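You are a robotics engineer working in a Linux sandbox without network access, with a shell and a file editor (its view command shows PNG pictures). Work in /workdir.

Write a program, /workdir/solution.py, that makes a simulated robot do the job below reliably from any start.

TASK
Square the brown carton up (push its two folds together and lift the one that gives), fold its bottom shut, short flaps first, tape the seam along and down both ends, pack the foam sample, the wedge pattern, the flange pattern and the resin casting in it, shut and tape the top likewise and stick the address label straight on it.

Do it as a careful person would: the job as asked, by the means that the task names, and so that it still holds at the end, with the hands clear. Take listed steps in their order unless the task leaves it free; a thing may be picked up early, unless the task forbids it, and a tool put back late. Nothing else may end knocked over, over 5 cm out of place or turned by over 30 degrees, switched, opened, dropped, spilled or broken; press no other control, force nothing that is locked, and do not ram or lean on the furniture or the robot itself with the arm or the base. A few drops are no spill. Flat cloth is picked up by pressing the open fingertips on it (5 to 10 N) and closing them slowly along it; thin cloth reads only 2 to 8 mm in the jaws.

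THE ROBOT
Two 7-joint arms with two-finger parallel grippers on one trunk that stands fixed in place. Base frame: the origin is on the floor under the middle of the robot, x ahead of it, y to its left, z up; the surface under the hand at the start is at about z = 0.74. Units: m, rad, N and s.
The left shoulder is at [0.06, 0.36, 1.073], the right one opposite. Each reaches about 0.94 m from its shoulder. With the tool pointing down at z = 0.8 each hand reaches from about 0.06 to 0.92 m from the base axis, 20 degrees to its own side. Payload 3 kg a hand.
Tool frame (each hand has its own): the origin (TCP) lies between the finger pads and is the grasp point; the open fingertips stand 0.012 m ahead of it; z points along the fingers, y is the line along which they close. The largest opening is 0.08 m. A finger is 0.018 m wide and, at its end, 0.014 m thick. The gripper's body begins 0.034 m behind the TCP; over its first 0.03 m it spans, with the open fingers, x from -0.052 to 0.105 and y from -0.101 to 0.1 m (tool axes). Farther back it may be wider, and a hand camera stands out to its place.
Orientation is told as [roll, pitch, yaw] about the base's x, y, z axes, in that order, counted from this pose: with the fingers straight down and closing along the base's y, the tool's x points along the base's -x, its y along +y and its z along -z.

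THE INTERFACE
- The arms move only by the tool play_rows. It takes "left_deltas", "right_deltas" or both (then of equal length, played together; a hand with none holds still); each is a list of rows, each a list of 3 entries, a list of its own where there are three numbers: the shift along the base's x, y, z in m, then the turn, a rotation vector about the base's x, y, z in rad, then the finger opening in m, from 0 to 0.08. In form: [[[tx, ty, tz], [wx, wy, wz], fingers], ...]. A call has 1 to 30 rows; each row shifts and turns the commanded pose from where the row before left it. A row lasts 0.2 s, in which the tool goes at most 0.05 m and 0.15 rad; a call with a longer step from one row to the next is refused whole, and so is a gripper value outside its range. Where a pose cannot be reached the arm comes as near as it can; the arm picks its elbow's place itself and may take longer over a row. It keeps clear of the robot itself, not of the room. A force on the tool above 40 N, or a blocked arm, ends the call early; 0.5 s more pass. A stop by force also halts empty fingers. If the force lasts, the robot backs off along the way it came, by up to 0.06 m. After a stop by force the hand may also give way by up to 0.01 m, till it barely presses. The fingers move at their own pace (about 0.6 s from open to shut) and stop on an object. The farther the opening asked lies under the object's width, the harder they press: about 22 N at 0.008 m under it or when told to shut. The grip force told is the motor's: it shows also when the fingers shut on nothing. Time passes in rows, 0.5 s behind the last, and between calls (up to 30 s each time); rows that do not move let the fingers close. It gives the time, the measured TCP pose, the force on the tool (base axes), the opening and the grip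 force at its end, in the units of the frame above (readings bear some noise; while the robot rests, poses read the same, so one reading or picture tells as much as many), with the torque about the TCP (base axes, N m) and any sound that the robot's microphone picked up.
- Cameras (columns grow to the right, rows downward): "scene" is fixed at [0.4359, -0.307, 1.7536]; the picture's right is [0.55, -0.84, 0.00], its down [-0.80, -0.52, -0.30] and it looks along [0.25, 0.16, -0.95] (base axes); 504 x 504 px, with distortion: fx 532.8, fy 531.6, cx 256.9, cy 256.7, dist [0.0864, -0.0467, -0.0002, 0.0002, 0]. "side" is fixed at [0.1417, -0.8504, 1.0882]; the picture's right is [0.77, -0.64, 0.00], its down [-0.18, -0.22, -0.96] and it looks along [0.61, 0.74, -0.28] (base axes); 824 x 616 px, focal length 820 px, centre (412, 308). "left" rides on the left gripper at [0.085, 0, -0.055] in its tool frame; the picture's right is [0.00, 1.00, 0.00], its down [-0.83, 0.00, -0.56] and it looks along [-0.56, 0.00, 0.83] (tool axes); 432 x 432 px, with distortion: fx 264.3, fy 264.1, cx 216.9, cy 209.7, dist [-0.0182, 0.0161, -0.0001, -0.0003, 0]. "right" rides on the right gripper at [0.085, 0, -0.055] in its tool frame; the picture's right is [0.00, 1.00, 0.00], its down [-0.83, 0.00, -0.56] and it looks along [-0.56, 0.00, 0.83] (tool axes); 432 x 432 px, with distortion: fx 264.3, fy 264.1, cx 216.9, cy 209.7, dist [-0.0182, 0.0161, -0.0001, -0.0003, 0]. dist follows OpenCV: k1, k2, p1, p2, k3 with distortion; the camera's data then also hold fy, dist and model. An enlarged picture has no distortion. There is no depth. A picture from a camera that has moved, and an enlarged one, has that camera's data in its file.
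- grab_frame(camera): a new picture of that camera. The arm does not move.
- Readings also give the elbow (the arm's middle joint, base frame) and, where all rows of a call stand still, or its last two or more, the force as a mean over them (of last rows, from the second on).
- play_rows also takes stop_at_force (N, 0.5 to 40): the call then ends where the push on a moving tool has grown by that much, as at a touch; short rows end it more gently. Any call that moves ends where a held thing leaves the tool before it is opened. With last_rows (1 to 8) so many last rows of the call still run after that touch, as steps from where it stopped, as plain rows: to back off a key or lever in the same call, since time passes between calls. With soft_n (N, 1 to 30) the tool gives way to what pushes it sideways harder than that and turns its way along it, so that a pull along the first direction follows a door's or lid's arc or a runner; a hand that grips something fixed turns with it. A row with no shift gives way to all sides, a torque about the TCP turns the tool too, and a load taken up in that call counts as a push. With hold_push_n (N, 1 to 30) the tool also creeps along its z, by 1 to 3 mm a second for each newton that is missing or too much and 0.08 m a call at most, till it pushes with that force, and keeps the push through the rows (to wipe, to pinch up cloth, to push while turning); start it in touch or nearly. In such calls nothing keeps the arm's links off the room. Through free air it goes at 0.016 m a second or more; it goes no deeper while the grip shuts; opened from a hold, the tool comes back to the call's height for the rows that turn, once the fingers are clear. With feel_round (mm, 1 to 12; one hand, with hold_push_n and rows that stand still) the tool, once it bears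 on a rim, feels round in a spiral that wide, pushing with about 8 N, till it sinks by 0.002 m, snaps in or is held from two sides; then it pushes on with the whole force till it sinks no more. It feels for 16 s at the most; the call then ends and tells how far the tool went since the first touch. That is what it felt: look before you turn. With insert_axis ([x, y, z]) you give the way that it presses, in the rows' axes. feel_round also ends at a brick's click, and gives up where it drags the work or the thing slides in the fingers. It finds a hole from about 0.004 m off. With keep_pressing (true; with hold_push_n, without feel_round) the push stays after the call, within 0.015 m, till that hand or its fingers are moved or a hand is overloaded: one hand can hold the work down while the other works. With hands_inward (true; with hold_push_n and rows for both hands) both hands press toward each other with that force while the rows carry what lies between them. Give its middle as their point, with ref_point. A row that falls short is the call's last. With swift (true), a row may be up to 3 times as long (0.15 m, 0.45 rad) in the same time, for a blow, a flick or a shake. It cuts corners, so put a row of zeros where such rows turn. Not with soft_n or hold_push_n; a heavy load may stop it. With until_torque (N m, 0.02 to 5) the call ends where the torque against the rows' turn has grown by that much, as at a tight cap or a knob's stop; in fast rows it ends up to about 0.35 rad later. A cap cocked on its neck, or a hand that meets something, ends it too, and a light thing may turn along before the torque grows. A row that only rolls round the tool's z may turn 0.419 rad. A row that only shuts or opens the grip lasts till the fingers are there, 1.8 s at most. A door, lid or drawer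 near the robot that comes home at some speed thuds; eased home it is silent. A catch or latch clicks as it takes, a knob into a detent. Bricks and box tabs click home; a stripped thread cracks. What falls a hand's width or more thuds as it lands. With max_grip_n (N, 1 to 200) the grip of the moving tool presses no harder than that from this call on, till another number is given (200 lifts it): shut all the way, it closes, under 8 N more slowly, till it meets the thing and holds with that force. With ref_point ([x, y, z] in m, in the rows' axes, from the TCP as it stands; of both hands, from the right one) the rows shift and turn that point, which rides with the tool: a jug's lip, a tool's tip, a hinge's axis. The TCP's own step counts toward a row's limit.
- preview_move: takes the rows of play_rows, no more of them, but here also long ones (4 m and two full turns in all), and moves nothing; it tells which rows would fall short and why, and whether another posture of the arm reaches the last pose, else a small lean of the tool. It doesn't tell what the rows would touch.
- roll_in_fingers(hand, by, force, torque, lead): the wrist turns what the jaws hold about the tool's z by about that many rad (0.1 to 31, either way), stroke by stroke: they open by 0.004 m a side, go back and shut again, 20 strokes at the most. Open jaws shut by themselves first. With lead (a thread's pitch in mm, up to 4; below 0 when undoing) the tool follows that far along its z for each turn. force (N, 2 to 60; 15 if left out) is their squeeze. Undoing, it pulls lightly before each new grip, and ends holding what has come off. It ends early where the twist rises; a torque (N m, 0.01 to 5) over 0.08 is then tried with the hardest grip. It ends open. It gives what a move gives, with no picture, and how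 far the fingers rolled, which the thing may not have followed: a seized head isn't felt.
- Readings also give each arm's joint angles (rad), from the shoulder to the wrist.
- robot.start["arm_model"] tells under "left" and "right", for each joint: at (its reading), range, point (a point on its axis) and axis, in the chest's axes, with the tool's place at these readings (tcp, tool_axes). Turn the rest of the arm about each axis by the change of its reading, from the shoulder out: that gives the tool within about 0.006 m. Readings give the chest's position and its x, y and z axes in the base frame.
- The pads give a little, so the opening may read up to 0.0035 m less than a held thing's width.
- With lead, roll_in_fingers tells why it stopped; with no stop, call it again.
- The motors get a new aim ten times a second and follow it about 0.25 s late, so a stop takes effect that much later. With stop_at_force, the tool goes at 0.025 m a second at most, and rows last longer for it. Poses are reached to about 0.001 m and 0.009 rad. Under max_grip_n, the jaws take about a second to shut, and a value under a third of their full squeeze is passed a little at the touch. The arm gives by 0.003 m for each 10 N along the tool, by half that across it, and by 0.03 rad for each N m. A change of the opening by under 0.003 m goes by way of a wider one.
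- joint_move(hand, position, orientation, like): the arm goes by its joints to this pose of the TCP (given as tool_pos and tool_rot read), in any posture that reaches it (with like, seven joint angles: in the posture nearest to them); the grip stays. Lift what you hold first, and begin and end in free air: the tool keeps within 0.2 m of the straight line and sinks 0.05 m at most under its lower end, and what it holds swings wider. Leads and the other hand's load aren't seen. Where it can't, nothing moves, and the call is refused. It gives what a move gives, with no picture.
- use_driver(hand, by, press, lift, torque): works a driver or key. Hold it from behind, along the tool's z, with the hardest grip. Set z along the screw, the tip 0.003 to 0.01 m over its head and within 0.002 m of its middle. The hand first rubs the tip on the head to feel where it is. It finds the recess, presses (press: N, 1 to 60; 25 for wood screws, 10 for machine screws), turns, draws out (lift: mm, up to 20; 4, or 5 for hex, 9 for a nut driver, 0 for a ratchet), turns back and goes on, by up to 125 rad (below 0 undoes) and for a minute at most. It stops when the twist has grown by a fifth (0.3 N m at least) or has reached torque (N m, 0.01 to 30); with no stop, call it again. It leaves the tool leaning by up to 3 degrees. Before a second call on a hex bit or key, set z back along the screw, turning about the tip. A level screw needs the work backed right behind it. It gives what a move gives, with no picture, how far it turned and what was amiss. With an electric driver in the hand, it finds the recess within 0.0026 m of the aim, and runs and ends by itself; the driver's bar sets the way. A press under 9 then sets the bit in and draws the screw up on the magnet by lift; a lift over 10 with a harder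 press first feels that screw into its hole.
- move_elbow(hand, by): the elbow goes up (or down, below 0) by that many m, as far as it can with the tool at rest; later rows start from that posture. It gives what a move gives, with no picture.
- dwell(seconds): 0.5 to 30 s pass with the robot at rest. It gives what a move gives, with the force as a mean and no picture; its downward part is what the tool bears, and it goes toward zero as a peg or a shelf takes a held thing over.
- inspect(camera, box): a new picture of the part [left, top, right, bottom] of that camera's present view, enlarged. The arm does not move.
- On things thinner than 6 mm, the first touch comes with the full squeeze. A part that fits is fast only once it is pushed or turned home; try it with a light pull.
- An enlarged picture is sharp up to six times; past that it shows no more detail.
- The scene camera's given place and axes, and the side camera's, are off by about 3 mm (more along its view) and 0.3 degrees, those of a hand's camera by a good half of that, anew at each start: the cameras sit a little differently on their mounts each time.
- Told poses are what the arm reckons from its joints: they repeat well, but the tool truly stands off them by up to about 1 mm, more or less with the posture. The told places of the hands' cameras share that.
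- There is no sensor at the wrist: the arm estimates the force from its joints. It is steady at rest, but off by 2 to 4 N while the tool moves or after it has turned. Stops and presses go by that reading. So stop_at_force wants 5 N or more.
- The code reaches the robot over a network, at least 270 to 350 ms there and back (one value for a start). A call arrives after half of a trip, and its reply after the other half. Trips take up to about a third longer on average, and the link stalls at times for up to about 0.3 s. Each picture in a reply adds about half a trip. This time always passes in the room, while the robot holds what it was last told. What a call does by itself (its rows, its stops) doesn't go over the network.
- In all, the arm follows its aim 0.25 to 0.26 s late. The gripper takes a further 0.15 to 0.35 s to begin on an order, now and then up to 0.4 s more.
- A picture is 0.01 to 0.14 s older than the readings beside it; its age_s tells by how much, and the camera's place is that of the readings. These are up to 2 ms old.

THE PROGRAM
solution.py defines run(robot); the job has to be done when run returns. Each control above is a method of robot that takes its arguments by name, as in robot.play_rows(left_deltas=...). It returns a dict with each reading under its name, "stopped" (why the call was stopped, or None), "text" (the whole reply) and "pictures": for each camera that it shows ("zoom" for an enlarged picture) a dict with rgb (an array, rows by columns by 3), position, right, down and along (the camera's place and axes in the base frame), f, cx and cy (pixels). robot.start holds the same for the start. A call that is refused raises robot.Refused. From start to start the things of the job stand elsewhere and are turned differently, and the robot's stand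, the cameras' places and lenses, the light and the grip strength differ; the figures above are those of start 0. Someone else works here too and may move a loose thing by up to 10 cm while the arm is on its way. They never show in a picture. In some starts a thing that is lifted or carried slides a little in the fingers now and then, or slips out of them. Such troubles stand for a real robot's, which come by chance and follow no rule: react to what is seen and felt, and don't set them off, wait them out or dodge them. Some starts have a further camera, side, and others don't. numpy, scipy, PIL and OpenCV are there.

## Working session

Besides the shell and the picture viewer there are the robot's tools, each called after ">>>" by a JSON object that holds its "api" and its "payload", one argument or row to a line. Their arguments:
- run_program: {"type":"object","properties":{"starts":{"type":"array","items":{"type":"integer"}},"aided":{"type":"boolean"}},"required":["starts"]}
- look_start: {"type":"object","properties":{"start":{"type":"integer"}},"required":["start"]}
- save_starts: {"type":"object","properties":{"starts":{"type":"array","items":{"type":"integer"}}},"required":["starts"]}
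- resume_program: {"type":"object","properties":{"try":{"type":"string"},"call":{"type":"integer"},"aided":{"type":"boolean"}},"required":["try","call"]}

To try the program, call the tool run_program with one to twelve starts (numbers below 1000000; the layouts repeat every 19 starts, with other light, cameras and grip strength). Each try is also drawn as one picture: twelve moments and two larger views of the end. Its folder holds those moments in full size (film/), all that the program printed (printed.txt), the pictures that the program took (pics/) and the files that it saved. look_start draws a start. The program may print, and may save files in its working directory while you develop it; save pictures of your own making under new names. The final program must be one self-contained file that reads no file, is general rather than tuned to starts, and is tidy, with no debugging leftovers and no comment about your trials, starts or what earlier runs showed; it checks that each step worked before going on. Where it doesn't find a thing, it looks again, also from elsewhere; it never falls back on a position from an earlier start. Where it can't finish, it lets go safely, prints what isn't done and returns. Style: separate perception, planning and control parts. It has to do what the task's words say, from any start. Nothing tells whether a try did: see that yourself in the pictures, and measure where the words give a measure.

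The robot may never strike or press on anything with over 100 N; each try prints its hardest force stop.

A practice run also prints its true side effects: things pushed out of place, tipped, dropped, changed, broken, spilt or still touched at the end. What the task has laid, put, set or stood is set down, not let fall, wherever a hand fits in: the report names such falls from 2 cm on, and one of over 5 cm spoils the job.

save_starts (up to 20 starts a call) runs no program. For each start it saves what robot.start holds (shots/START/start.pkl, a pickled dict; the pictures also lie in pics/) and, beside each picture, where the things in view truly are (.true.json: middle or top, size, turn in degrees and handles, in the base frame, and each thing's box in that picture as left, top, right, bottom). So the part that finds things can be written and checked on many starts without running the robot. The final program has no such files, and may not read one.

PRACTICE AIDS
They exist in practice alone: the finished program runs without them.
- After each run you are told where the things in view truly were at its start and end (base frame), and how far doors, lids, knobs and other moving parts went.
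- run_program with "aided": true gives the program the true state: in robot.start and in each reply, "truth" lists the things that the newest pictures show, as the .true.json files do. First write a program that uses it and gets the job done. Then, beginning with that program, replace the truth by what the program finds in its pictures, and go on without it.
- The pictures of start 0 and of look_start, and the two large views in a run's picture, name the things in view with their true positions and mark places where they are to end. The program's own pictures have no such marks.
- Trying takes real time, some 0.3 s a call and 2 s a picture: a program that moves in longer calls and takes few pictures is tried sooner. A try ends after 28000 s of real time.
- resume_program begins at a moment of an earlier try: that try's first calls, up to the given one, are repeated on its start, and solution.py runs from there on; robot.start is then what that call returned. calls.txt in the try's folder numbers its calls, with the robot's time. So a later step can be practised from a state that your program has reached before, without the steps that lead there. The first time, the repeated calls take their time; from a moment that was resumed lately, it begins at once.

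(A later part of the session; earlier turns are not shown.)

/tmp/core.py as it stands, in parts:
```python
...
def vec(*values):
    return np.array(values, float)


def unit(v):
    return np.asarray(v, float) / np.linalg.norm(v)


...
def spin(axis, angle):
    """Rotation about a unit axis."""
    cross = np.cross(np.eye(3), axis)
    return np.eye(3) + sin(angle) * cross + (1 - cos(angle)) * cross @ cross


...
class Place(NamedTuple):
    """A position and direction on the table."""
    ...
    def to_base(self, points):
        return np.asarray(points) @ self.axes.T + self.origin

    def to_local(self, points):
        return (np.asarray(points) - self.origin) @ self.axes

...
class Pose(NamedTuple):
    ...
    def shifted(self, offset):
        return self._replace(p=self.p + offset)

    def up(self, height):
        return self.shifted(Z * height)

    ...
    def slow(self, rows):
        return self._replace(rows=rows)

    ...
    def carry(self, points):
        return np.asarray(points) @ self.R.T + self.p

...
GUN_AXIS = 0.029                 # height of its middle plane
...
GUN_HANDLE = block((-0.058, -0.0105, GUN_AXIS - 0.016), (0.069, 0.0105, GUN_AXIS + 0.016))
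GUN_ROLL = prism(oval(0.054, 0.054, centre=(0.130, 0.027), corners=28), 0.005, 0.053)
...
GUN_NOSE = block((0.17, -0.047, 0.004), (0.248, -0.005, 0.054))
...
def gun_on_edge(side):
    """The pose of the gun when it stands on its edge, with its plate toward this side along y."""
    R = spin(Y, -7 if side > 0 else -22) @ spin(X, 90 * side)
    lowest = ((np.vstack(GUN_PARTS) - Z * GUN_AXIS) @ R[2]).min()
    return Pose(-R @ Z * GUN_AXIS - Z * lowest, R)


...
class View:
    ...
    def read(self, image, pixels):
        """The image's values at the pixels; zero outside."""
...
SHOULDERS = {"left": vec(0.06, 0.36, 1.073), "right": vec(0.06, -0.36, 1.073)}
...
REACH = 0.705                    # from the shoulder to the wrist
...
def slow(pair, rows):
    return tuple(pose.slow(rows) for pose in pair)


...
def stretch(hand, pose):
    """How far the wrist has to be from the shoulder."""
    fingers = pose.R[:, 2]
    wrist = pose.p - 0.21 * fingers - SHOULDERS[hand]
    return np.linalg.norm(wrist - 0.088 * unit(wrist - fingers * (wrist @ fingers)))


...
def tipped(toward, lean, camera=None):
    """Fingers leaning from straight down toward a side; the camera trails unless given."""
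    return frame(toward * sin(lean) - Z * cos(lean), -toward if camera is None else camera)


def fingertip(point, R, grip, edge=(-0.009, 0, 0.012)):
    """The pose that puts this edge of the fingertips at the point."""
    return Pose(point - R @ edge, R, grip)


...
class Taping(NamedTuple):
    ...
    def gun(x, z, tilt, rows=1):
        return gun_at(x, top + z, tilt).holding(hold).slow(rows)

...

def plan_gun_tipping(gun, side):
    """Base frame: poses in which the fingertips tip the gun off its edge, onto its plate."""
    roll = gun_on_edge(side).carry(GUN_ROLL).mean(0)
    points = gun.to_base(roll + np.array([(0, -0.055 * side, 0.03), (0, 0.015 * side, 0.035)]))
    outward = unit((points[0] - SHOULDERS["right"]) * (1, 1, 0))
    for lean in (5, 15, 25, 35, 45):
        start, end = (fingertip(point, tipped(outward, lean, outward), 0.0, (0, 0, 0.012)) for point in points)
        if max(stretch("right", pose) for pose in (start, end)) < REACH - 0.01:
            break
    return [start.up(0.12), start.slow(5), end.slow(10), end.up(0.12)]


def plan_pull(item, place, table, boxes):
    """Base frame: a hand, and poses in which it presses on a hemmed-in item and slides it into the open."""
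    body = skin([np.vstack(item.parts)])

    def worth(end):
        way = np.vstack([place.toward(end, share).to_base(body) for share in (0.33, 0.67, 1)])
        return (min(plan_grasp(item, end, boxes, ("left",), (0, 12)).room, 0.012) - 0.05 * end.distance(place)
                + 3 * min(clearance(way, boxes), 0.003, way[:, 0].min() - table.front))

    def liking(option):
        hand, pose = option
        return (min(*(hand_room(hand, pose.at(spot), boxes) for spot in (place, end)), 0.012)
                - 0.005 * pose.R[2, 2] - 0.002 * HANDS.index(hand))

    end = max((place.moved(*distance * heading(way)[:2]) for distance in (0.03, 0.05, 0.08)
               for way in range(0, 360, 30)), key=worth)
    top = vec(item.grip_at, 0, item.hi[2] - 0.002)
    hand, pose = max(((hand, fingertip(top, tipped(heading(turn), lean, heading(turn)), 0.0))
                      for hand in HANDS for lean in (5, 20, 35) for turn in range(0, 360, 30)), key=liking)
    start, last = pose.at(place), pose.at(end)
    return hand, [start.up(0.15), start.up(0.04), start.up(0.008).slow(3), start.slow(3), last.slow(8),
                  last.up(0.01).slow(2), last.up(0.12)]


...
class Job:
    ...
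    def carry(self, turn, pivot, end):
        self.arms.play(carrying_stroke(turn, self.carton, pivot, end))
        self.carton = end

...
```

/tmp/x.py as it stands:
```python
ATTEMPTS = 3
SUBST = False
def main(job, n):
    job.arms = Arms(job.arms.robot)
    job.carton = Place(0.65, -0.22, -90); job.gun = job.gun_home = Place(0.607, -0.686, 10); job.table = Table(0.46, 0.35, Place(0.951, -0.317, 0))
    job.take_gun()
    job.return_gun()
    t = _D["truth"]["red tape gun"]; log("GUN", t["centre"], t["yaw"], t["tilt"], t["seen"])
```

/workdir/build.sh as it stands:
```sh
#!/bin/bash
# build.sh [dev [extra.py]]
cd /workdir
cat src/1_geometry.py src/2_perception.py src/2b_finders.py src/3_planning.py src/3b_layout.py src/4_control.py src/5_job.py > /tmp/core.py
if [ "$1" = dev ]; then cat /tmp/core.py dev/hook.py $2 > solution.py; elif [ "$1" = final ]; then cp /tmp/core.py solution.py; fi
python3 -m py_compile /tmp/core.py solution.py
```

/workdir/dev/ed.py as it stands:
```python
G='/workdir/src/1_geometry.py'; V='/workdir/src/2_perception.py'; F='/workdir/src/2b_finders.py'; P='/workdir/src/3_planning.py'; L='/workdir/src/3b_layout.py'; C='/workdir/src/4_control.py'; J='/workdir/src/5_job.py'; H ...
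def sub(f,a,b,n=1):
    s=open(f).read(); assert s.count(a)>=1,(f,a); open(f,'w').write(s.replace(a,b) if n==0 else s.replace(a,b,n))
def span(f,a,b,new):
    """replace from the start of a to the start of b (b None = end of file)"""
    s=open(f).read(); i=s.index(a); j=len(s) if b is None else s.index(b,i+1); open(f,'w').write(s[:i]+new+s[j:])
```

View /workdir/runs/050_start3/film.png

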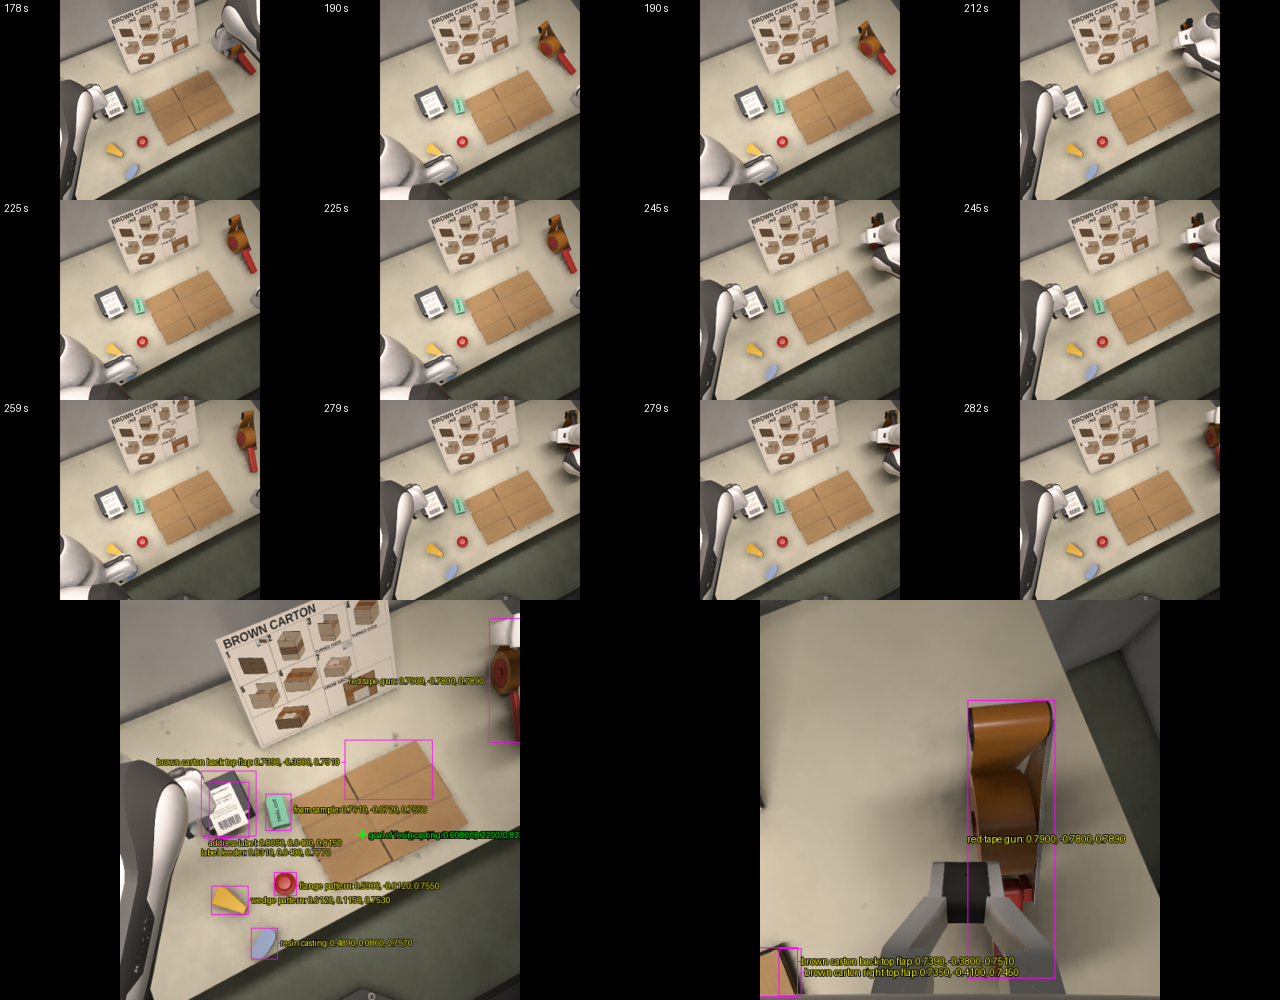

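```bash
cd /workdir; python - <<'E'
exec(open('dev/ed.py').read())
span(L,'def plan_gun_tipping(gun, side):','def plan_pull(','''def plan_gun_tipping(gun, side):
    """Base frame: poses in which the fingertips brush up the roll and tip the gun off its edge, onto its plate."""
    foot = vec(gun_on_edge(side).carry(GUN_ROLL)[:, 0].mean(), GUN_AXIS * side, 0)
    points = gun.to_base([foot + spin(X, -angle * side) @ vec(0, -0.053 * side, height) - Y * 0.013 * side
                          for angle, height in zip(np.linspace(-6, 48, 10), np.linspace(0.08, 0.104, 10))])
    outward = unit((points[0] - SHOULDERS["right"]) * (1, 1, 0))
    for lean in (5, 15, 25, 35, 45):
        arc = [fingertip(point, tipped(outward, lean, outward), 0.0, (0, 0, 0.012)).slow(2) for point in points]
        if max(stretch("right", pose) for pose in arc) < REACH - 0.01:
            break
    start = arc[0].shifted(-gun.axes @ Y * 0.008 * side)
    return [start.up(0.12), start.slow(5), *arc, arc[-1].up(0.12)]


''')
E
./build.sh dev /tmp/x.py; python - <<'E'
exec(open('/tmp/core.py').read())
np.set_printoptions(precision=3,suppress=True)
for s in (1,-1):
    e=gun_on_edge(s); print(s, e.carry(GUN_ROLL).min(0), e.carry(GUN_ROLL).max(0), e.carry(GUN_HANDLE).min(0), e.carry(GUN_NOSE).max(0))
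    g=Place(.71,-.674,16.7)
    for p in plan_gun_tipping(g,s): print(g.to_local(p.carry(Z*.012)), round(stretch('right',p),3))
E
```

```text
1 [ 0.072 -0.024  0.015] [0.179 0.024 0.122] [-0.059 -0.016  0.008] [0.252 0.025 0.051]
[ 0.126 -0.053  0.194] 0.679
[ 0.126 -0.053  0.074] 0.685
[ 0.126 -0.045  0.074] 0.68
[ 0.126 -0.037  0.083] 0.674
[ 0.126 -0.028  0.09 ] 0.667
[ 0.126 -0.018  0.097] 0.66
[ 0.126 -0.006  0.103] 0.653
[0.126 0.006 0.107] 0.645
[0.126 0.018 0.11 ] 0.638
[0.126 0.031 0.111] 0.63
[0.126 0.044 0.111] 0.623
[0.126 0.058 0.109] 0.616
[0.126 0.058 0.229] 0.616
-1 [ 0.077 -0.024  0.001] [0.185 0.024 0.109] [-0.058 -0.016  0.   ] [0.228 0.025 0.168]
[0.131 0.053 0.194] 0.62
[0.131 0.053 0.074] 0.626
[0.131 0.045 0.074] 0.631
[0.131 0.037 0.083] 0.634
[0.131 0.028 0.09 ] 0.638
[0.131 0.018 0.097] 0.643
[0.131 0.006 0.103] 0.649
[ 0.131 -0.006  0.107] 0.656
[ 0.131 -0.018  0.11 ] 0.663
[ 0.131 -0.031  0.111] 0.671
[ 0.131 -0.044  0.111] 0.679
[ 0.131 -0.058  0.109] 0.688
[ 0.131 -0.058  0.229] 0.688
```

```bash
cd /workdir; python - <<'E'
exec(open('dev/ed.py').read())
sub(L,'''    foot = vec(gun_on_edge(side).carry(GUN_ROLL)[:, 0].mean(), GUN_AXIS * side, 0)
    points = gun.to_base([foot + spin(X, -angle * side) @ vec(0, -0.053 * side, height) - Y * 0.013 * side
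                          for angle, height in zip(np.linspace(-6, 48, 10), np.linspace(0.08, 0.104, 10))])
''','''    x, _, z = gun_on_edge(side).carry(GUN_ROLL).mean(0)
    points = gun.to_base([vec(x, 0.016 * side, 0) + spin(X, -angle * side) @ vec(0, -0.053 * side, z + height)
                          for angle, height in zip(np.linspace(-6, 48, 10), np.linspace(0.025, 0.049, 10))])
''')
E
./build.sh dev /tmp/x.py
```

```text
(no output)
```

>>> {"api": "resume_program", "payload": {
  "try": "048_start3",
  "call": 85,
  "aided": true
}}

```text
start 3: the program ran to its end; ended at 266 s after 31 calls; force stops 0; side effects: none; picture: runs/051_start3/film.png
truly, at the start (base frame, m): brown carton middle [0.65, -0.22, 0.742], turned -90.0 degrees; foam sample middle [0.761, -0.072, 0.755], turned -11.0 degrees; brown carton inside top [0.608, -0.22, 0.823], turned -90.0 degrees; wedge pattern middle [0.612, 0.115, 0.753], turned -134.0 degrees; flange pattern middle [0.59, -0.012, 0.755], turned 66.0 degrees; resin casting middle [0.489, 0.086, 0.757], turned 122.0 degrees; address label middle [0.805, 0.04, 0.815], turned -90.0 degrees; brown carton back bottom flap middle [0.561, -0.38, 0.751], turned to 0.0 degrees (shut 90.0, open 0.0); brown carton right bottom flap middle [0.565, -0.41, 0.745], turned to -0.0 degrees (shut 90.0, open 0.0); brown carton back wall middle [0.65, -0.38, 0.751], turned to 178.0 degrees (shut 90.0, open 0.0); brown carton right wall middle [0.65, -0.41, 0.745], turned to 2.0 degrees (shut 90.0, open 0.0); brown carton front bottom flap middle [0.561, -0.22, 0.742], turned to 0.0 degrees (shut 90.0, open 0.0); brown carton left bottom flap middle [0.565, -0.19, 0.748], turned to 0.0 degrees (shut 90.0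, open 0.0); brown carton back top flap middle [0.739, -0.38, 0.751], turned to 0.0 degrees (shut 90.0, open 0.0); brown carton right top flap middle [0.735, -0.41, 0.745], turned to -0.0 degrees (shut 90.0, open 0.0); brown carton left wall middle [0.65, -0.19, 0.748], turned to 2.0 degrees (shut 90.0, open 0.0)
truly, at the end (base frame, m): brown carton middle [0.65, -0.22, 0.742], turned -90.0 degrees; foam sample middle [0.761, -0.072, 0.755], turned -11.0 degrees; brown carton inside top [0.608, -0.22, 0.823], turned -90.0 degrees; wedge pattern middle [0.612, 0.115, 0.753], turned -134.0 degrees; flange pattern middle [0.59, -0.012, 0.755], turned 66.0 degrees; resin casting middle [0.489, 0.086, 0.757], turned 122.0 degrees; address label middle [0.805, 0.04, 0.815], turned -90.0 degrees; red tape gun middle [0.694, -0.653, 0.769], turned 10.0 degrees; brown carton right wall middle [0.65, -0.41, 0.745], turned to 2.0 degrees (shut 90.0, open 0.0); brown carton right top flap middle [0.735, -0.41, 0.745], turned to -0.0 degrees (shut 90.0, open 0.0); brown carton right bottom flap middle [0.565, -0.41, 0.745], turned to -0.0 degrees (shut 90.0, open 0.0); brown carton back wall middle [0.65, -0.38, 0.751], turned to 178.0 degrees (shut 90.0, open 0.0); brown carton back top flap middle [0.739, -0.38, 0.751], turned to 0.0 degrees (shut 90.0, open 0.0); brown carton back bottom flap middle [0.561, -0.38, 0.751], turned to 0.0 degrees (shut 90.0, open 0.0); label feeder middle [0.831, 0.04, 0.777], turned -90.0 degrees
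truly, parts that move: brown carton back bottom flap turns from 90 (shut) to 0 (open) degrees: 0 at the start, 0 to 0 on the way, 0 at the end; brown carton right bottom flap turns from 90 (shut) to 0 (open) degrees: -0 at the start, -0 to -0 on the way, -0 at the end; brown carton back wall turns from 90 (shut) to 0 (open) degrees: 178 at the start, 178 to 178 on the way, 178 at the end; brown carton right wall turns from 90 (shut) to 0 (open) degrees: 2 at the start, 2 to 2 on the way, 2 at the end; brown carton front bottom flap turns from 90 (shut) to 0 (open) degrees: 0 at the start, 0 to 0 on the way, 0 at the end; brown carton left bottom flap turns from 90 (shut) to 0 (open) degrees: 0 at the start, 0 to 0 on the way, 0 at the end; brown carton back top flap turns from 90 (shut) to 0 (open) degrees: 0 at the start, 0 to 0 on the way, 0 at the end; brown carton right top flap turns from 90 (shut) to 0 (open) degrees: -0 at the start, -0 to -0 on the way, -0 at the end
```

```bash
cd /workdir; cat runs/051_start3/log.txt | cut -c1-200 | tail -n +7
```

```text
[10 194] FIND_GUN None - None cpu5.0
[10 194] FIND_GUN_ON_EDGE 709,-674,16.7 - side -1 1.06 cpu5.1
[11 212]   take_gun/ready_gun/see_gun 30  r820,-598,834 F3,5,-3 w0 q-0.6,1.0,0.4,1.4,-0.6,0.4,-2.8
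[12 218]   take_gun/ready_gun/see_gun 19  r848,-690,980 F2,2,-1 w0 q-0.7,1.0,0.5,1.0,-0.5,0.8,-3.0
[13 223]   take_gun/ready_gun/see_gun/travel 22  r517,-560,1187 F1,2,2 w80 q-0.5,-0.0,0.2,1.8,-0.1,1.7,-0.4
[14 223] FIND_GUN 729,-759,-8.4 d3.6,1.9,0.6 side 1 1.72 cpu1.5
[15 226]   take_gun/ready_gun/see_gun/travel 2  r517,-560,1187 F1,2,0 w80 q-0.5,-0.0,0.2,1.8,-0.1,1.7,-0.4
[16 226] FIND_GUN 728,-759,-8.3 d3.4,1.6,0.7 side 1 1.68 cpu1.5
[16 226] PLAN_GUN_SHIFT 648,-719,11.7 cpu0.3
[17 237]   take_gun/ready_gun 30  r672,-731,784 F1,0,-0 w22 q-0.7,0.9,0.1,1.5,-0.2,0.8,-0.6
[18 240]   take_gun/ready_gun 12  r647,-719,934 F1,2,0 w45 q-0.7,0.6,0.2,1.6,-0.1,1.0,-0.7
[19 241]   take_gun/ready_gun 1  r647,-719,934 F1,2,1 w45 q-0.7,0.6,0.2,1.6,-0.1,1.0,-0.7
[20 243]   take_gun/ready_gun/see_gun/travel 2  r675,-713,969 F0,-1,0 w80 q-0.7,0.6,0.2,1.5,-0.1,1.1,-0.6
[21 243] FIND_GUN 646,-717,11.5 d1.4,2.5,0.5 side 1 1.90 cpu0.2
[22 246]   take_gun 3  r683,-710,850 F0,1,-0 w80 q-0.7,0.8,0.2,1.5,-0.2,0.9,-0.6
[24 251]   take_gun 12  r704,-706,769 F-1,-0,1 w22 q-0.6,1.0,0.2,1.4,-0.2,0.8,-0.6
[25 251] HANDLE_SEEN 1.5 1,2 true slip 0.1 handle at 61,-0,-0 cpu0.0
[26 254]   take_gun 7  r703,-706,869 F-0,1,-3 w22 q-0.7,0.8,0.2,1.4,-0.2,1.0,-0.6
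[27 258]   return_gun 14  r663,-677,869 F-0,1,-3 w22 q-0.7,0.7,0.2,1.7,-0.2,0.8,-0.6
[28 258] HANDLE_SEEN 0.2 3,2 true slip 0.6 handle at 60,0,-1 cpu0.0
[29 260]   return_gun 6  r664,-675,786 F-1,-0,-0 w22 q-0.6,0.8,0.2,1.7,-0.2,0.7,-0.5
[30 262]   return_gun/feel 1  r665,-675,771 F1,0,-5 w22 q-0.6,0.8,0.2,1.6,-0.2,0.7,-0.5
[31 266]   return_gun 10  r665,-675,971 F0,0,-3 w50 q-0.7,0.5,0.2,1.6,-0.1,1.0,-0.6
[31 266] GUN [0.694, -0.653, 0.769] 10.0 0 31
[31 266] END fo -148,111,15 y79 t0 | we -335,-38,13 y-44 t0 | fl -208,-60,15 y156 t0 | re -306,-161,17 y-148 t0
```

```bash
cd /workdir; printf 'ATTEMPTS = 4\nSUBST = False\n' > /tmp/x.py; echo '{}' > dev/resume.json; ./build.sh dev /tmp/x.py; sed -n 150,260p dev/hook.py; cat sm.sh
```

```text
def s_place(true_name):
    def show(r, *a, **k):
        t = true_place(true_name); text = pl(r) + " " + diff(r, t)
        if SUBST and t and (r is None or r.distance(t) > 0.02 or abs(wrap(r.yaw - t.yaw)) > 10):
            return [text + " true " + pl(t), t]
        return text
    return show


def s_gun(r, *a, **k):
    return "%s %s %s" % (pl(r and r.place), diff(r and r.place, true_place("red tape gun")), r and "side %d %.2f" % (r.state, r.score))


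def s_item(r, views, item, near=None, area=None):
    name = [n for n in ITEMS if ITEMS[n].colour == item.colour][0]; t = true_place(name)
    return "%s %s %s %s" % (name.split()[0], pl(r and r.place), diff(r and r.place, t, 360 if "wedge" in name else 180), r and round(r.score, 2))


def s_flat(r, *a, **k):
    t = true_carton()
    return "%s %s %s" % (pl(r and r.place), diff(r and r.place, t and t[0]), r and round(r.score, 2))


def s_locate(r, views, colour, *a, **k):
    if colour == "card" and r:
        _D["score"] = r.score if _D.get("score_at") != _D["calls"] else max(r.score, _D["score"]); _D["score_at"] = _D["calls"]


def s_handle(r, view, tool, *a, **k):
    t = _D["truth"].get("red tape gun"); s = "None" if r is None else "%.1f %s" % (r[0], mm(r[1:]))
    if t and t["seen"] >= _D["calls"] - 1:
        d = tool.R.T @ (vec(*t["centre"]) - vec(*t["handles"][0]))
        s += " true slip %.1f handle at %s" % (np.degrees(np.arctan2(d[2], -d[0])), mm(tool.R.T @ (vec(*t["handles"][0]) - tool.p)))
    return s


def s_label(r, view, tool):
    t = _D["truth"].get("address label")
    if r is None:
        return "None"
    return "middle %s yaw %.1f" % (mm(tool.carry(r.p)), bearing(tool.R @ r.R[:, 0])) + (" true %s %s" % (mm(t["centre"]), t["yaw"] + 90) if t else "")


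def plain(x):
    if isinstance(x, tuple) and hasattr(x, "_fields"):
        return {"@": type(x).__name__, "v": [plain(v) for v in x]}
    if isinstance(x, dict):
        return {k: plain(v) for k, v in x.items()}
    if isinstance(x, (list, tuple)):
        return type(x)(plain(v) for v in x)
    return x


def rich(x):
    if isinstance(x, dict) and "@" in x:
        r = globals()[x["@"]](*[rich(v) for v in x["v"]])
        if x["@"] == "Item":
            return next((i for i in ITEMS.values() if i.colour == r.colour and np.allclose(i.hi, r.hi)), r)
        return r
    if isinstance(x, dict):
        return {k: rich(v) for k, v in x.items()}
    if isinstance(x, (list, tuple)):
        return type(x)(rich(v) for v in x)
    return x


def things_line():
    tc = true_carton(); out = []
    for n in ITEMS:
        t = _D["truth"].get(n)
        if t and tc:
            out.append("%s %s y%.0f t%.0f" % (n[:2], mm(tc[0].to_local(t["centre"])), wrap(t["yaw"] - tc[0].yaw), t["tilt"]))
    return " | ".join(out)


def run(robot):
    for name, show in dict(find_gun=s_gun, find_gun_on_edge=s_gun, plan_gun_flip=lambda r, *a: pl(r[0]), plan_pull=lambda r, *a: r[0] + mm(r[1][3].p) + " " + mm(r[1][4].p), find_label=s_place("address label"), find_item=s_item, find_flat_carton=s_flat, locate=s_locate,
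                           handle_seen=s_handle, label_seen=s_label, gun_seen=lambda r, *a: str(r), tape_cover=lambda r, *a: str(np.round(r, 3)),
                           find_table=lambda r, *a: mm(r[:2]) + " " + pl(r[2]), packed_span=lambda r, *a: str(r and mm(r)) + " " + things_line(), find_stuck_label=lambda r, *a: str(r),
                           plan_layout=lambda r, *a: " ".join(map(pl, r[:3])) + " " + str(r[3]), plan_parking=lambda r, *a: pl(r), plan_drag=lambda r, *a: pl(r[0]), plan_gun_shift=lambda r, *a: pl(r[0]), shows_carton=lambda r, *a: None if r else "False", plan_labelling=lambda r, *a: pl(r)).items():
        if name in globals():
            watch(name, show)
    spy = Spy(robot); job = Job(spy); first = 0
    number = int(re.search(r"start(\d+)", os.getcwd()).group(1))
    if robot.start["time"] > 0:
        path = json.load(open("/workdir/dev/resume.json"))[str(number)]
        state = rich(pickle.load(open(path, "rb"))); first = state.pop("step"); _D["calls"] = state.pop("calls"); job.arms.aim = state.pop("aim")
        job.__dict__.update(state)
    steps = job.steps(); names = [n for n, _ in steps]
    job.steps = lambda: steps[first:STOP_AT]
    _attempt_ = job.attempt; _let_go = job.let_go

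    def _attempt(name, step):
        k = names.index(name); log("STEP", k, name)
        pickle.dump(plain(dict({a: v for a, v in job.__dict__.items() if a != "arms" and not callable(v)}, step=k, calls=_D["calls"], aim=job.arms.aim)), open("ck%d.pkl" % k, "wb"))
        return _attempt_(name, step)

    def let_go():
        log("TROUBLE", str(sys.exc_info()[1])[:200])
        for cam in ("side", "scene"):
            try:
                spy.grab_frame(camera=cam)
            except robot.Refused:
                pass
        _let_go()
    job.attempt, job.let_go = _attempt, let_go
    try:
        if "main" in globals():
            main(job, number)
#!/bin/bash
# sm.sh run_prefix [pattern] : summary lines of logs
for d in /workdir/runs/$1*; do echo "== $(basename $d): $(grep STEP $d/log.txt | tail -1) / $(tail -1 $d/log.txt | cut -c1-12)"; grep -E "${2:-TROUBLE|CRASH|Error|SUBST|REFUSED|FAIL}" $d/log.txt | cut -c1-${3:-170} | head -${4:-6}; done
```

>>> {"api": "run_program", "payload": {
  "starts": [19,20,21,22,24,26,27,28,29,30,31,32],
  "aided": true
}}

```text
start 19: the program ran to its end; ended at 765 s after 283 calls; force stops 0; side effects: none; picture: runs/052_start19/film.png
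truly, at the start (base frame, m): brown carton middle [0.703, -0.266, 0.742], turned -73.0 degrees; foam sample middle [0.538, 0.03, 0.755], turned -135.0 degrees; brown carton inside top [0.663, -0.278, 0.823], turned -73.0 degrees; wedge pattern middle [0.657, 0.064, 0.753], turned 43.0 degrees; flange pattern middle [0.534, 0.188, 0.755], turned -4.0 degrees; resin casting middle [0.614, -0.091, 0.757], turned -116.0 degrees; address label middle [0.777, -0.039, 0.815], turned -73.0 degrees; brown carton back bottom flap middle [0.665, -0.445, 0.751], turned to 0.0 degrees (shut 90.0, open 0.0); brown carton front bottom flap middle [0.618, -0.292, 0.742], turned to 0.0 degrees (shut 90.0, open 0.0); brown carton left bottom flap middle [0.613, -0.262, 0.748], turned to 0.0 degrees (shut 90.0, open 0.0); brown carton right bottom flap middle [0.677, -0.472, 0.745], turned to -0.0 degrees (shut 90.0, open 0.0); brown carton back wall middle [0.75, -0.419, 0.751], turned to 178.0 degrees (shut 90.0, open 0.0); brown carton left wall middle [0.694, -0.237, 0.748], turned to 2.0 degrees (shut 90.0, open 0.0); brown carton right wall middle [0.759, -0.448, 0.745], turned to 2.0 degrees (shut 90.0, open 0.0); brown carton back top flap middle [0.835, -0.392, 0.751], turned to 0.0 degrees (shut 90.0, open 0.0); brown carton left top flap middle [0.775, -0.212, 0.748], turned to 0.0 degrees (shut 90.0, open 0.0)
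truly, at the end (base frame, m): brown carton middle [0.656, -0.297, 0.79], turned -100.0 degrees; foam sample middle [0.581, -0.201, 0.762], turned 168.0 degrees; brown carton inside top [0.576, -0.282, 0.748], turned -100.0 degrees; wedge pattern middle [0.558, -0.352, 0.76], turned 25.0 degrees; flange pattern middle [0.549, -0.307, 0.762], turned -55.0 degrees; resin casting middle [0.563, -0.258, 0.763], turned 171.0 degrees; address label middle [0.539, -0.252, 0.84], turned 170.0 degrees; brown carton right top flap middle [0.562, -0.353, 0.834], turned to 89.9 degrees (shut 90.0, open 0.0); brown carton left top flap middle [0.589, -0.213, 0.834], turned to 89.9 degrees (shut 90.0, open 0.0); brown carton back top flap middle [0.535, -0.277, 0.838], turned to 90.2 degrees (shut 90.0, open 0.0); brown carton left wall middle [0.595, -0.173, 0.79], turned to 89.2 degrees (shut 90.0, open 0.0); brown carton right wall middle [0.555, -0.393, 0.79], turned to 89.2 degrees (shut 90.0, open 0.0); brown carton front top flap middle [0.616, -0.289, 0.838], turned to 90.2 degrees (shut 90.0, open 0.0); brown carton back wall middle [0.495, -0.269, 0.79], turned to 90.8 degrees (shut 90.0, open 0.0); brown carton right bottom flap middle [0.562, -0.353, 0.745], turned to 89.7 degrees (shut 90.0, open 0.0); brown carton left bottom flap middle [0.589, -0.213, 0.745], turned to 89.7 degrees (shut 90.0, open 0.0)
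truly, parts that move: brown carton back bottom flap turns from 90 (shut) to 0 (open) degrees: 0 at the start, -0.4 to 90.3 on the way, 90 at the end; brown carton front bottom flap turns from 90 (shut) to 0 (open) degrees: 0 at the start, 0 to 90.3 on the way, 90 at the end; brown carton left bottom flap turns from 90 (shut) to 0 (open) degrees: 0 at the start, 0 to 113.8 on the way, 89.7 at the end; brown carton right bottom flap turns from 90 (shut) to 0 (open) degrees: -0 at the start, -0 to 119 on the way, 89.7 at the end; brown carton back wall turns from 90 (shut) to 0 (open) degrees: 178 at the start, 88.1 to 178 on the way, 90.8 at the end; brown carton left wall turns from 90 (shut) to 0 (open) degrees: 2 at the start, 2 to 91.9 on the way, 89.2 at the end; brown carton right wall turns from 90 (shut) to 0 (open) degrees: 2 at the start, 2 to 91.9 on the way, 89.2 at the end; brown carton back top flap turns from 90 (shut) to 0 (open) degrees: 0 at the start, -51.2 to 90.3 on the way, 90.2 at the end
All done.

start 20: the program ran to its end; ended at 744 s after 272 calls; force stops 0; side effects: none; picture: runs/052_start20/film.png
truly, at the start (base frame, m): foam sample middle [0.447, 0.152, 0.755], turned 104.0 degrees; brown carton inside top [0.683, -0.1, 0.823], turned -148.0 degrees; wedge pattern middle [0.499, 0.033, 0.753], turned 44.0 degrees; flange pattern middle [0.531, 0.288, 0.755], turned 111.0 degrees; resin casting middle [0.627, 0.11, 0.757], turned -86.0 degrees; address label middle [0.755, 0.14, 0.815], turned -90.0 degrees; brown carton back top flap middle [0.617, -0.296, 0.751], turned to 0.0 degrees (shut 90.0, open 0.0); brown carton back wall middle [0.57, -0.22, 0.751], turned to 178.0 degrees (shut 90.0,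 open 0.0); brown carton back bottom flap middle [0.523, -0.145, 0.751], turned to 0.0 degrees (shut 90.0, open 0.0); brown carton right bottom flap middle [0.499, -0.164, 0.745], turned to -0.0 degrees (shut 90.0, open 0.0); brown carton front top flap middle [0.753, -0.211, 0.742], turned to 0.0 degrees (shut 90.0, open 0.0); brown carton left top flap middle [0.776, -0.191, 0.748], turned to 0.0 degrees (shut 90.0, open 0.0); brown carton left wall middle [0.731, -0.119, 0.748], turned to 2.0 degrees (shut 90.0, open 0.0); brown carton front bottom flap middle [0.658, -0.06, 0.742], turned to 0.0 degrees (shut 90.0, open 0.0); brown carton left bottom flap middle [0.686, -0.047, 0.748], turned to 0.0 degrees (shut 90.0, open 0.0); label feeder middle [0.781, 0.14, 0.777], turned -90.0 degrees
truly, at the end (base frame, m): brown carton middle [0.647, -0.148, 0.79], turned -107.0 degrees; foam sample middle [0.579, -0.043, 0.762], turned -19.0 degrees; brown carton inside top [0.568, -0.124, 0.748], turned -107.0 degrees; wedge pattern middle [0.547, -0.192, 0.76], turned 18.0 degrees; flange pattern middle [0.54, -0.146, 0.762], turned 62.0 degrees; resin casting middle [0.557, -0.099, 0.763], turned 161.0 degrees; address label middle [0.536, -0.089, 0.84], turned 165.0 degrees; brown carton right top flap middle [0.547, -0.194, 0.834], turned to 89.9 degrees (shut 90.0, open 0.0); brown carton left top flap middle [0.589, -0.058, 0.834], turned to 89.9 degrees (shut 90.0, open 0.0); brown carton back top flap middle [0.528, -0.115, 0.838], turned to 90.2 degrees (shut 90.0, open 0.0); brown carton right wall middle [0.535, -0.233, 0.79], turned to 89.0 degrees (shut 90.0, open 0.0); brown carton left wall middle [0.601, -0.019, 0.79], turned to 89.0 degrees (shut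 90.0, open 0.0); brown carton front top flap middle [0.608, -0.137, 0.838], turned to 90.2 degrees (shut 90.0, open 0.0); brown carton back wall middle [0.489, -0.103, 0.79], turned to 91.0 degrees (shut 90.0, open 0.0); brown carton right bottom flap middle [0.547, -0.194, 0.745], turned to 89.7 degrees (shut 90.0, open 0.0); brown carton left bottom flap middle [0.589, -0.058, 0.745], turned to 89.7 degrees (shut 90.0, open 0.0)
truly, parts that move: brown carton back top flap turns from 90 (shut) to 0 (open) degrees: 0 at the start, -50.8 to 90.3 on the way, 90.2 at the end; brown carton back wall turns from 90 (shut) to 0 (open) degrees: 178 at the start, 89.8 to 178 on the way, 91 at the end; brown carton back bottom flap turns from 90 (shut) to 0 (open) degrees: 0 at the start, -1 to 90.3 on the way, 90 at the end; brown carton right bottom flap turns from 90 (shut) to 0 (open) degrees: -0 at the start, -0 to 115.1 on the way, 89.7 at the end; brown carton front top flap turns from 90 (shut) to 0 (open) degrees: 0 at the start, -35.9 to 90.3 on the way, 90.2 at the end; brown carton left top flap turns from 90 (shut) to 0 (open) degrees: 0 at the start, -0.9 to 109.6 on the way, 89.9 at the end; brown carton left wall turns from 90 (shut) to 0 (open) degrees: 2 at the start, 2 to 90.2 on the way, 89 at the end; brown carton front bottom flap turns from 90 (shut) to 0 (open) degrees: 0 at the start, -0.1 to 90.3 on the way, 90 at the end
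All done.

start 21: the program ran to its end; ended at 1104 s after 417 calls; force stops 0; side effects: none; picture: runs/052_start21/film.png
truly, at the start (base frame, m): brown carton middle [0.575, -0.267, 0.742], turned -74.0 degrees; foam sample middle [0.578, -0.088, 0.755], turned 130.0 degrees; brown carton inside top [0.534, -0.279, 0.823], turned -74.0 degrees; wedge pattern middle [0.528, 0.148, 0.753], turned -8.0 degrees; flange pattern middle [0.616, 0.056, 0.755], turned 151.0 degrees; resin casting middle [0.466, -0.011, 0.757], turned 108.0 degrees; address label middle [0.729, -0.019, 0.815], turned -61.0 degrees; brown carton left bottom flap middle [0.485, -0.261, 0.748], turned to 0.0 degrees (shut 90.0, open 0.0); brown carton front bottom flap middle [0.489, -0.291, 0.742], turned to 0.0 degrees (shut 90.0, open 0.0); brown carton back bottom flap middle [0.532, -0.445, 0.751], turned to 0.0 degrees (shut 90.0, open 0.0); label feeder middle [0.751, -0.006, 0.777], turned -61.0 degrees; brown carton left wall middle [0.566, -0.238, 0.748], turned to 2.0 degrees (shut 90.0, open 0.0); brown carton right bottom flap middle [0.544, -0.473, 0.745], turned to -0.0 degrees (shut 90.0, open 0.0); brown carton back wall middle [0.618, -0.421, 0.751], turned to 178.0 degrees (shut 90.0, open 0.0); brown carton right wall middle [0.626, -0.45, 0.745], turned to 2.0 degrees (shut 90.0, open 0.0); brown carton left top flap middle [0.648, -0.215, 0.748], turned to 0.0 degrees (shut 90.0, open 0.0)
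truly, at the end (base frame, m): brown carton middle [0.626, -0.313, 0.79], turned -100.0 degrees; brown carton inside top [0.545, -0.298, 0.748], turned -100.0 degrees; address label middle [0.509, -0.268, 0.84], turned 171.0 degrees; brown carton right top flap middle [0.531, -0.37, 0.834], turned to 89.9 degrees (shut 90.0, open 0.0); brown carton left top flap middle [0.558, -0.23, 0.834], turned to 89.9 degrees (shut 90.0, open 0.0); brown carton back top flap middle [0.504, -0.294, 0.838], turned to 90.2 degrees (shut 90.0, open 0.0); brown carton right wall middle [0.524, -0.41, 0.79], turned to 88.9 degrees (shut 90.0, open 0.0); brown carton left wall middle [0.565, -0.19, 0.79], turned to 88.9 degrees (shut 90.0, open 0.0); brown carton front top flap middle [0.586, -0.306, 0.838], turned to 90.2 degrees (shut 90.0, open 0.0); brown carton back wall middle [0.464, -0.286, 0.79], turned to 91.1 degrees (shut 90.0, open 0.0)
truly, parts that move: brown carton left bottom flap turns from 90 (shut) to 0 (open) degrees: 0 at the start, 0 to 117.3 on the way, 89.7 at the end; brown carton front bottom flap turns from 90 (shut) to 0 (open) degrees: 0 at the start, -0.1 to 90.3 on the way, 90 at the end; brown carton back bottom flap turns from 90 (shut) to 0 (open) degrees: 0 at the start, -0.2 to 90.3 on the way, 89.9 at the end; brown carton left wall turns from 90 (shut) to 0 (open) degrees: 2 at the start, 2 to 91.9 on the way, 88.9 at the end; brown carton right bottom flap turns from 90 (shut) to 0 (open) degrees: -0 at the start, -0 to 116.2 on the way, 89.7 at the end; brown carton back wall turns from 90 (shut) to 0 (open) degrees: 178 at the start, 88.1 to 178 on the way, 91.1 at the end; brown carton right wall turns from 90 (shut) to 0 (open) degrees: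 2 at the start, 2 to 91.9 on the way, 88.9 at the end; brown carton left top flap turns from 90 (shut) to 0 (open) degrees: 0 at the start, -0.2 to 111.8 on the way, 89.9 at the end
Could not fold the top shut: a pose is out of reach
Could not fold the top shut: a pose is out of reach
Could not tape the top: the tape is not on all the way
Could not tape the top: the tape is not on all the way
All done.

start 22: the program ran to its end; ended at 915 s after 359 calls; force stops 0; side effects: none; picture: runs/052_start22/film.png
truly, at the start (base frame, m): brown carton middle [0.65, -0.22, 0.742], turned -90.0 degrees; foam sample middle [0.761, -0.072, 0.755], turned -11.0 degrees; brown carton inside top [0.608, -0.22, 0.823], turned -90.0 degrees; wedge pattern middle [0.612, 0.115, 0.753], turned -134.0 degrees; flange pattern middle [0.59, -0.012, 0.755], turned 66.0 degrees; resin casting middle [0.489, 0.086, 0.757], turned 122.0 degrees; address label middle [0.805, 0.04, 0.815], turned -90.0 degrees; brown carton back bottom flap middle [0.561, -0.38, 0.751], turned to 0.0 degrees (shut 90.0, open 0.0); brown carton front bottom flap middle [0.561, -0.22, 0.742], turned to 0.0 degrees (shut 90.0, open 0.0); brown carton left bottom flap middle [0.565, -0.19, 0.748], turned to 0.0 degrees (shut 90.0, open 0.0); brown carton right bottom flap middle [0.565, -0.41, 0.745], turned to -0.0 degrees (shut 90.0, open 0.0); brown carton back wall middle [0.65, -0.38, 0.751], turned to 178.0 degrees (shut 90.0, open 0.0); brown carton left wall middle [0.65, -0.19, 0.748], turned to 2.0 degrees (shut 90.0, open 0.0); brown carton right wall middle [0.65, -0.41, 0.745], turned to 2.0 degrees (shut 90.0, open 0.0); brown carton back top flap middle [0.739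, -0.38, 0.751], turned to 0.0 degrees (shut 90.0, open 0.0); brown carton left top flap middle [0.735, -0.19, 0.748], turned to 0.0 degrees (shut 90.0, open 0.0)
truly, at the end (base frame, m): brown carton middle [0.67, -0.162, 0.79], turned -101.0 degrees; address label middle [0.552, -0.115, 0.84], turned 171.0 degrees; brown carton right top flap middle [0.576, -0.218, 0.834], turned to 89.9 degrees (shut 90.0, open 0.0); brown carton left top flap middle [0.603, -0.078, 0.834], turned to 89.9 degrees (shut 90.0, open 0.0); brown carton back top flap middle [0.549, -0.141, 0.838], turned to 90.2 degrees (shut 90.0, open 0.0); brown carton right wall middle [0.569, -0.258, 0.79], turned to 89.3 degrees (shut 90.0, open 0.0); brown carton left wall middle [0.61, -0.038, 0.79], turned to 89.3 degrees (shut 90.0, open 0.0); brown carton front top flap middle [0.63, -0.154, 0.838], turned to 90.2 degrees (shut 90.0, open 0.0); brown carton back wall middle [0.509, -0.133, 0.79], turned to 90.7 degrees (shut 90.0, open 0.0); brown carton right bottom flap middle [0.576, -0.218, 0.745], turned to 89.7 degrees (shut 90.0, open 0.0); brown carton back bottom flap middle [0.549, -0.141, 0.742], turned to 90.0 degrees (shut 90.0, open 0.0)
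truly, parts that move: brown carton back bottom flap turns from 90 (shut) to 0 (open) degrees: 0 at the start, -1 to 90.3 on the way, 90 at the end; brown carton front bottom flap turns from 90 (shut) to 0 (open) degrees: 0 at the start, -0.4 to 90.3 on the way, 90 at the end; brown carton left bottom flap turns from 90 (shut) to 0 (open) degrees: 0 at the start, 0 to 115.2 on the way, 89.7 at the end; brown carton right bottom flap turns from 90 (shut) to 0 (open) degrees: -0 at the start, -0 to 116.6 on the way, 89.7 at the end; brown carton back wall turns from 90 (shut) to 0 (open) degrees: 178 at the start, 90.2 to 178 on the way, 90.7 at the end; brown carton left wall turns from 90 (shut) to 0 (open) degrees: 2 at the start, 2 to 89.8 on the way, 89.3 at the end; brown carton right wall turns from 90 (shut) to 0 (open) degrees: 2 at the start, 2 to 89.8 on the way, 89.3 at the end; brown carton back top flap turns from 90 (shut) to 0 (open) degrees: 0 at the start, -50.3 to 90.3 on the way, 90.2 at the end
Could not tape the bottom: stopped in row 6 (right hand): the held thing left the tool; the commanded pose is now the measured one
Could not tape the top: stopped in row 1 (right hand): the held thing left the tool; the commanded pose is now the measured one
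Could not stick the label on: can't see the label on its feeder
All done.

start 24: the program ran to its end; ended at 661 s after 258 calls; force stops 0; side effects: none; picture: runs/052_start24/film.png
truly, at the start (base frame, m): foam sample middle [0.446, -0.087, 0.755], turned 122.0 degrees; brown carton inside top [0.443, -0.35, 0.823], turned -88.0 degrees; wedge pattern middle [0.425, 0.083, 0.753], turned 77.0 degrees; flange pattern middle [0.553, 0.13, 0.755], turned -100.0 degrees; resin casting middle [0.587, -0.048, 0.757], turned 71.0 degrees; address label middle [0.675, 0.038, 0.815], turned -87.0 degrees; brown carton left wall middle [0.484, -0.318, 0.748], turned to 2.0 degrees (shut 90.0, open 0.0); brown carton left bottom flap middle [0.399, -0.321, 0.748], turned to 0.0 degrees (shut 90.0, open 0.0); label feeder middle [0.701, 0.039, 0.777], turned -87.0 degrees; brown carton front bottom flap middle [0.397, -0.352, 0.742], turned to 0.0 degrees (shut 90.0, open 0.0); brown carton left top flap middle [0.569, -0.315, 0.748], turned to 0.0 degrees (shut 90.0, open 0.0); brown carton front top flap middle [0.574, -0.345, 0.742], turned to 0.0 degrees (shut 90.0, open 0.0); brown carton back wall middle [0.491, -0.508, 0.751], turned to 178.0 degrees (shut 90.0, open 0.0); brown carton back bottom flap middle [0.403, -0.511, 0.751], turned to 0.0 degrees (shut 90.0, open 0.0); brown carton back top flap middle [0.58, -0.505, 0.751], turned to 0.0 degrees (shut 90.0, open 0.0); brown carton right wall middle [0.493, -0.538, 0.745], turned to 2.0 degrees (shut 90.0, open 0.0)
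truly, at the end (base frame, m): brown carton middle [0.648, -0.145, 0.79], turned -108.0 degrees; foam sample middle [0.582, -0.037, 0.762], turned 162.0 degrees; wedge pattern middle [0.542, -0.188, 0.76], turned 13.0 degrees; flange pattern middle [0.543, -0.143, 0.762], turned -116.0 degrees; resin casting middle [0.563, -0.096, 0.763], turned -17.0 degrees; address label middle [0.675, 0.038, 0.815], turned -87.0 degrees; brown carton left top flap middle [0.594, -0.048, 0.857], turned to 56.3 degrees (shut 90.0, open 0.0); brown carton back top flap middle [0.472, -0.092, 0.873], turned to -29.7 degrees (shut 90.0, open 0.0); brown carton right top flap middle [0.546, -0.195, 0.855], turned to 58.4 degrees (shut 90.0, open 0.0); brown carton left wall middle [0.604, -0.015, 0.79], turned to 88.8 degrees (shut 90.0, open 0.0); brown carton front top flap middle [0.664, -0.15, 0.875], turned to -23.7 degrees (shut 90.0, open 0.0); label feeder middle [0.701, 0.039, 0.777], turned -87.0 degrees; brown carton right wall middle [0.536, -0.228, 0.79], turned to 88.8 degrees (shut 90.0, open 0.0); brown carton back wall middle [0.491, -0.098, 0.79], turned to 91.2 degrees (shut 90.0, open 0.0); brown carton left bottom flap middle [0.592, -0.054, 0.745], turned to 89.8 degrees (shut 90.0, open 0.0); brown carton right bottom flap middle [0.547, -0.189, 0.745], turned to 89.8 degrees (shut 90.0, open 0.0)
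truly, parts that move: brown carton left wall turns from 90 (shut) to 0 (open) degrees: 2 at the start, 2 to 90.4 on the way, 88.8 at the end; brown carton left bottom flap turns from 90 (shut) to 0 (open) degrees: 0 at the start, 0 to 115.7 on the way, 89.8 at the end; brown carton front bottom flap turns from 90 (shut) to 0 (open) degrees: 0 at the start, 0 to 90.3 on the way, 90.1 at the end; brown carton left top flap turns from 90 (shut) to 0 (open) degrees: 0 at the start, -0.3 to 108.3 on the way, 56.3 at the end; brown carton front top flap turns from 90 (shut) to 0 (open) degrees: 0 at the start, -38.7 to 1.3 on the way, -23.7 at the end; brown carton back wall turns from 90 (shut) to 0 (open) degrees: 178 at the start, 89.7 to 178 on the way, 91.2 at the end; brown carton back bottom flap turns from 90 (shut) to 0 (open) degrees: 0 at the start, 0 to 90.3 on the way, 90 at the end; brown carton back top flap turns from 90 (shut) to 0 (open) degrees: 0 at the start, -48.2 to 1.8 on the way, -29.7 at the end
Could not fold the top shut: a pose is out of reach
Could not fold the top shut: a pose is out of reach
Could not fold the top shut: a pose is out of reach
Could not fold the top shut: a pose is out of reach
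Not done: fold the top shut; tape the top; stick the label on; press the label down and check it

start 26: the program ran to its end; ended at 749 s after 283 calls; force stops 1, the hardest at 40 N; side effects: none; picture: runs/052_start26/film.png
truly, at the start (base frame, m): brown carton middle [0.697, -0.18, 0.742], turned -89.0 degrees; foam sample middle [0.58, 0.17, 0.755], turned -175.0 degrees; brown carton inside top [0.655, -0.18, 0.823], turned -89.0 degrees; wedge pattern middle [0.756, 0.189, 0.753], turned -46.0 degrees; flange pattern middle [0.609, -0.014, 0.755], turned -12.0 degrees; resin casting middle [0.638, 0.085, 0.757], turned 122.0 degrees; address label middle [0.832, 0.046, 0.815], turned -108.0 degrees; brown carton back bottom flap middle [0.61, -0.341, 0.751], turned to 0.0 degrees (shut 90.0, open 0.0); brown carton right bottom flap middle [0.614, -0.371, 0.745], turned to -0.0 degrees (shut 90.0, open 0.0); brown carton back wall middle [0.699, -0.34, 0.751], turned to 178.0 degrees (shut 90.0, open 0.0); brown carton front bottom flap middle [0.609, -0.181, 0.742], turned to 0.0 degrees (shut 90.0, open 0.0); brown carton left bottom flap middle [0.612, -0.151, 0.748], turned to 0.0 degrees (shut 90.0, open 0.0); brown carton back top flap middle [0.788, -0.339, 0.751], turned to 0.0 degrees (shut 90.0, open 0.0); brown carton left wall middle [0.697, -0.15, 0.748], turned to 2.0 degrees (shut 90.0, open 0.0); brown carton front top flap middle [0.786, -0.179, 0.742], turned to 0.0 degrees (shut 90.0, open 0.0); brown carton left top flap middle [0.782, -0.149, 0.748], turned to 0.0 degrees (shut 90.0, open 0.0)
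truly, at the end (base frame, m): brown carton middle [0.666, -0.147, 0.79], turned -107.0 degrees; foam sample middle [0.601, -0.043, 0.762], turned 162.0 degrees; brown carton inside top [0.588, -0.123, 0.748], turned -107.0 degrees; wedge pattern middle [0.536, -0.194, 0.76], turned 163.0 degrees; flange pattern middle [0.559, -0.146, 0.762], turned -53.0 degrees; resin casting middle [0.577, -0.098, 0.763], turned -16.0 degrees; address label middle [0.556, -0.09, 0.84], turned 165.0 degrees; brown carton right top flap middle [0.566, -0.192, 0.834], turned to 89.9 degrees (shut 90.0, open 0.0); brown carton left top flap middle [0.608, -0.056, 0.834], turned to 89.9 degrees (shut 90.0, open 0.0); brown carton back top flap middle [0.547, -0.114, 0.838], turned to 90.2 degrees (shut 90.0, open 0.0); brown carton right wall middle [0.555, -0.232, 0.79], turned to 89.0 degrees (shut 90.0, open 0.0); brown carton left wall middle [0.619, -0.017, 0.79], turned to 89.0 degrees (shut 90.0, open 0.0); brown carton front top flap middle [0.627, -0.135, 0.838], turned to 90.2 degrees (shut 90.0, open 0.0); brown carton back wall middle [0.509, -0.102, 0.79], turned to 91.0 degrees (shut 90.0, open 0.0); brown carton right bottom flap middle [0.566, -0.192, 0.745], turned to 89.7 degrees (shut 90.0, open 0.0); brown carton left bottom flap middle [0.608, -0.056, 0.745], turned to 89.7 degrees (shut 90.0, open 0.0)
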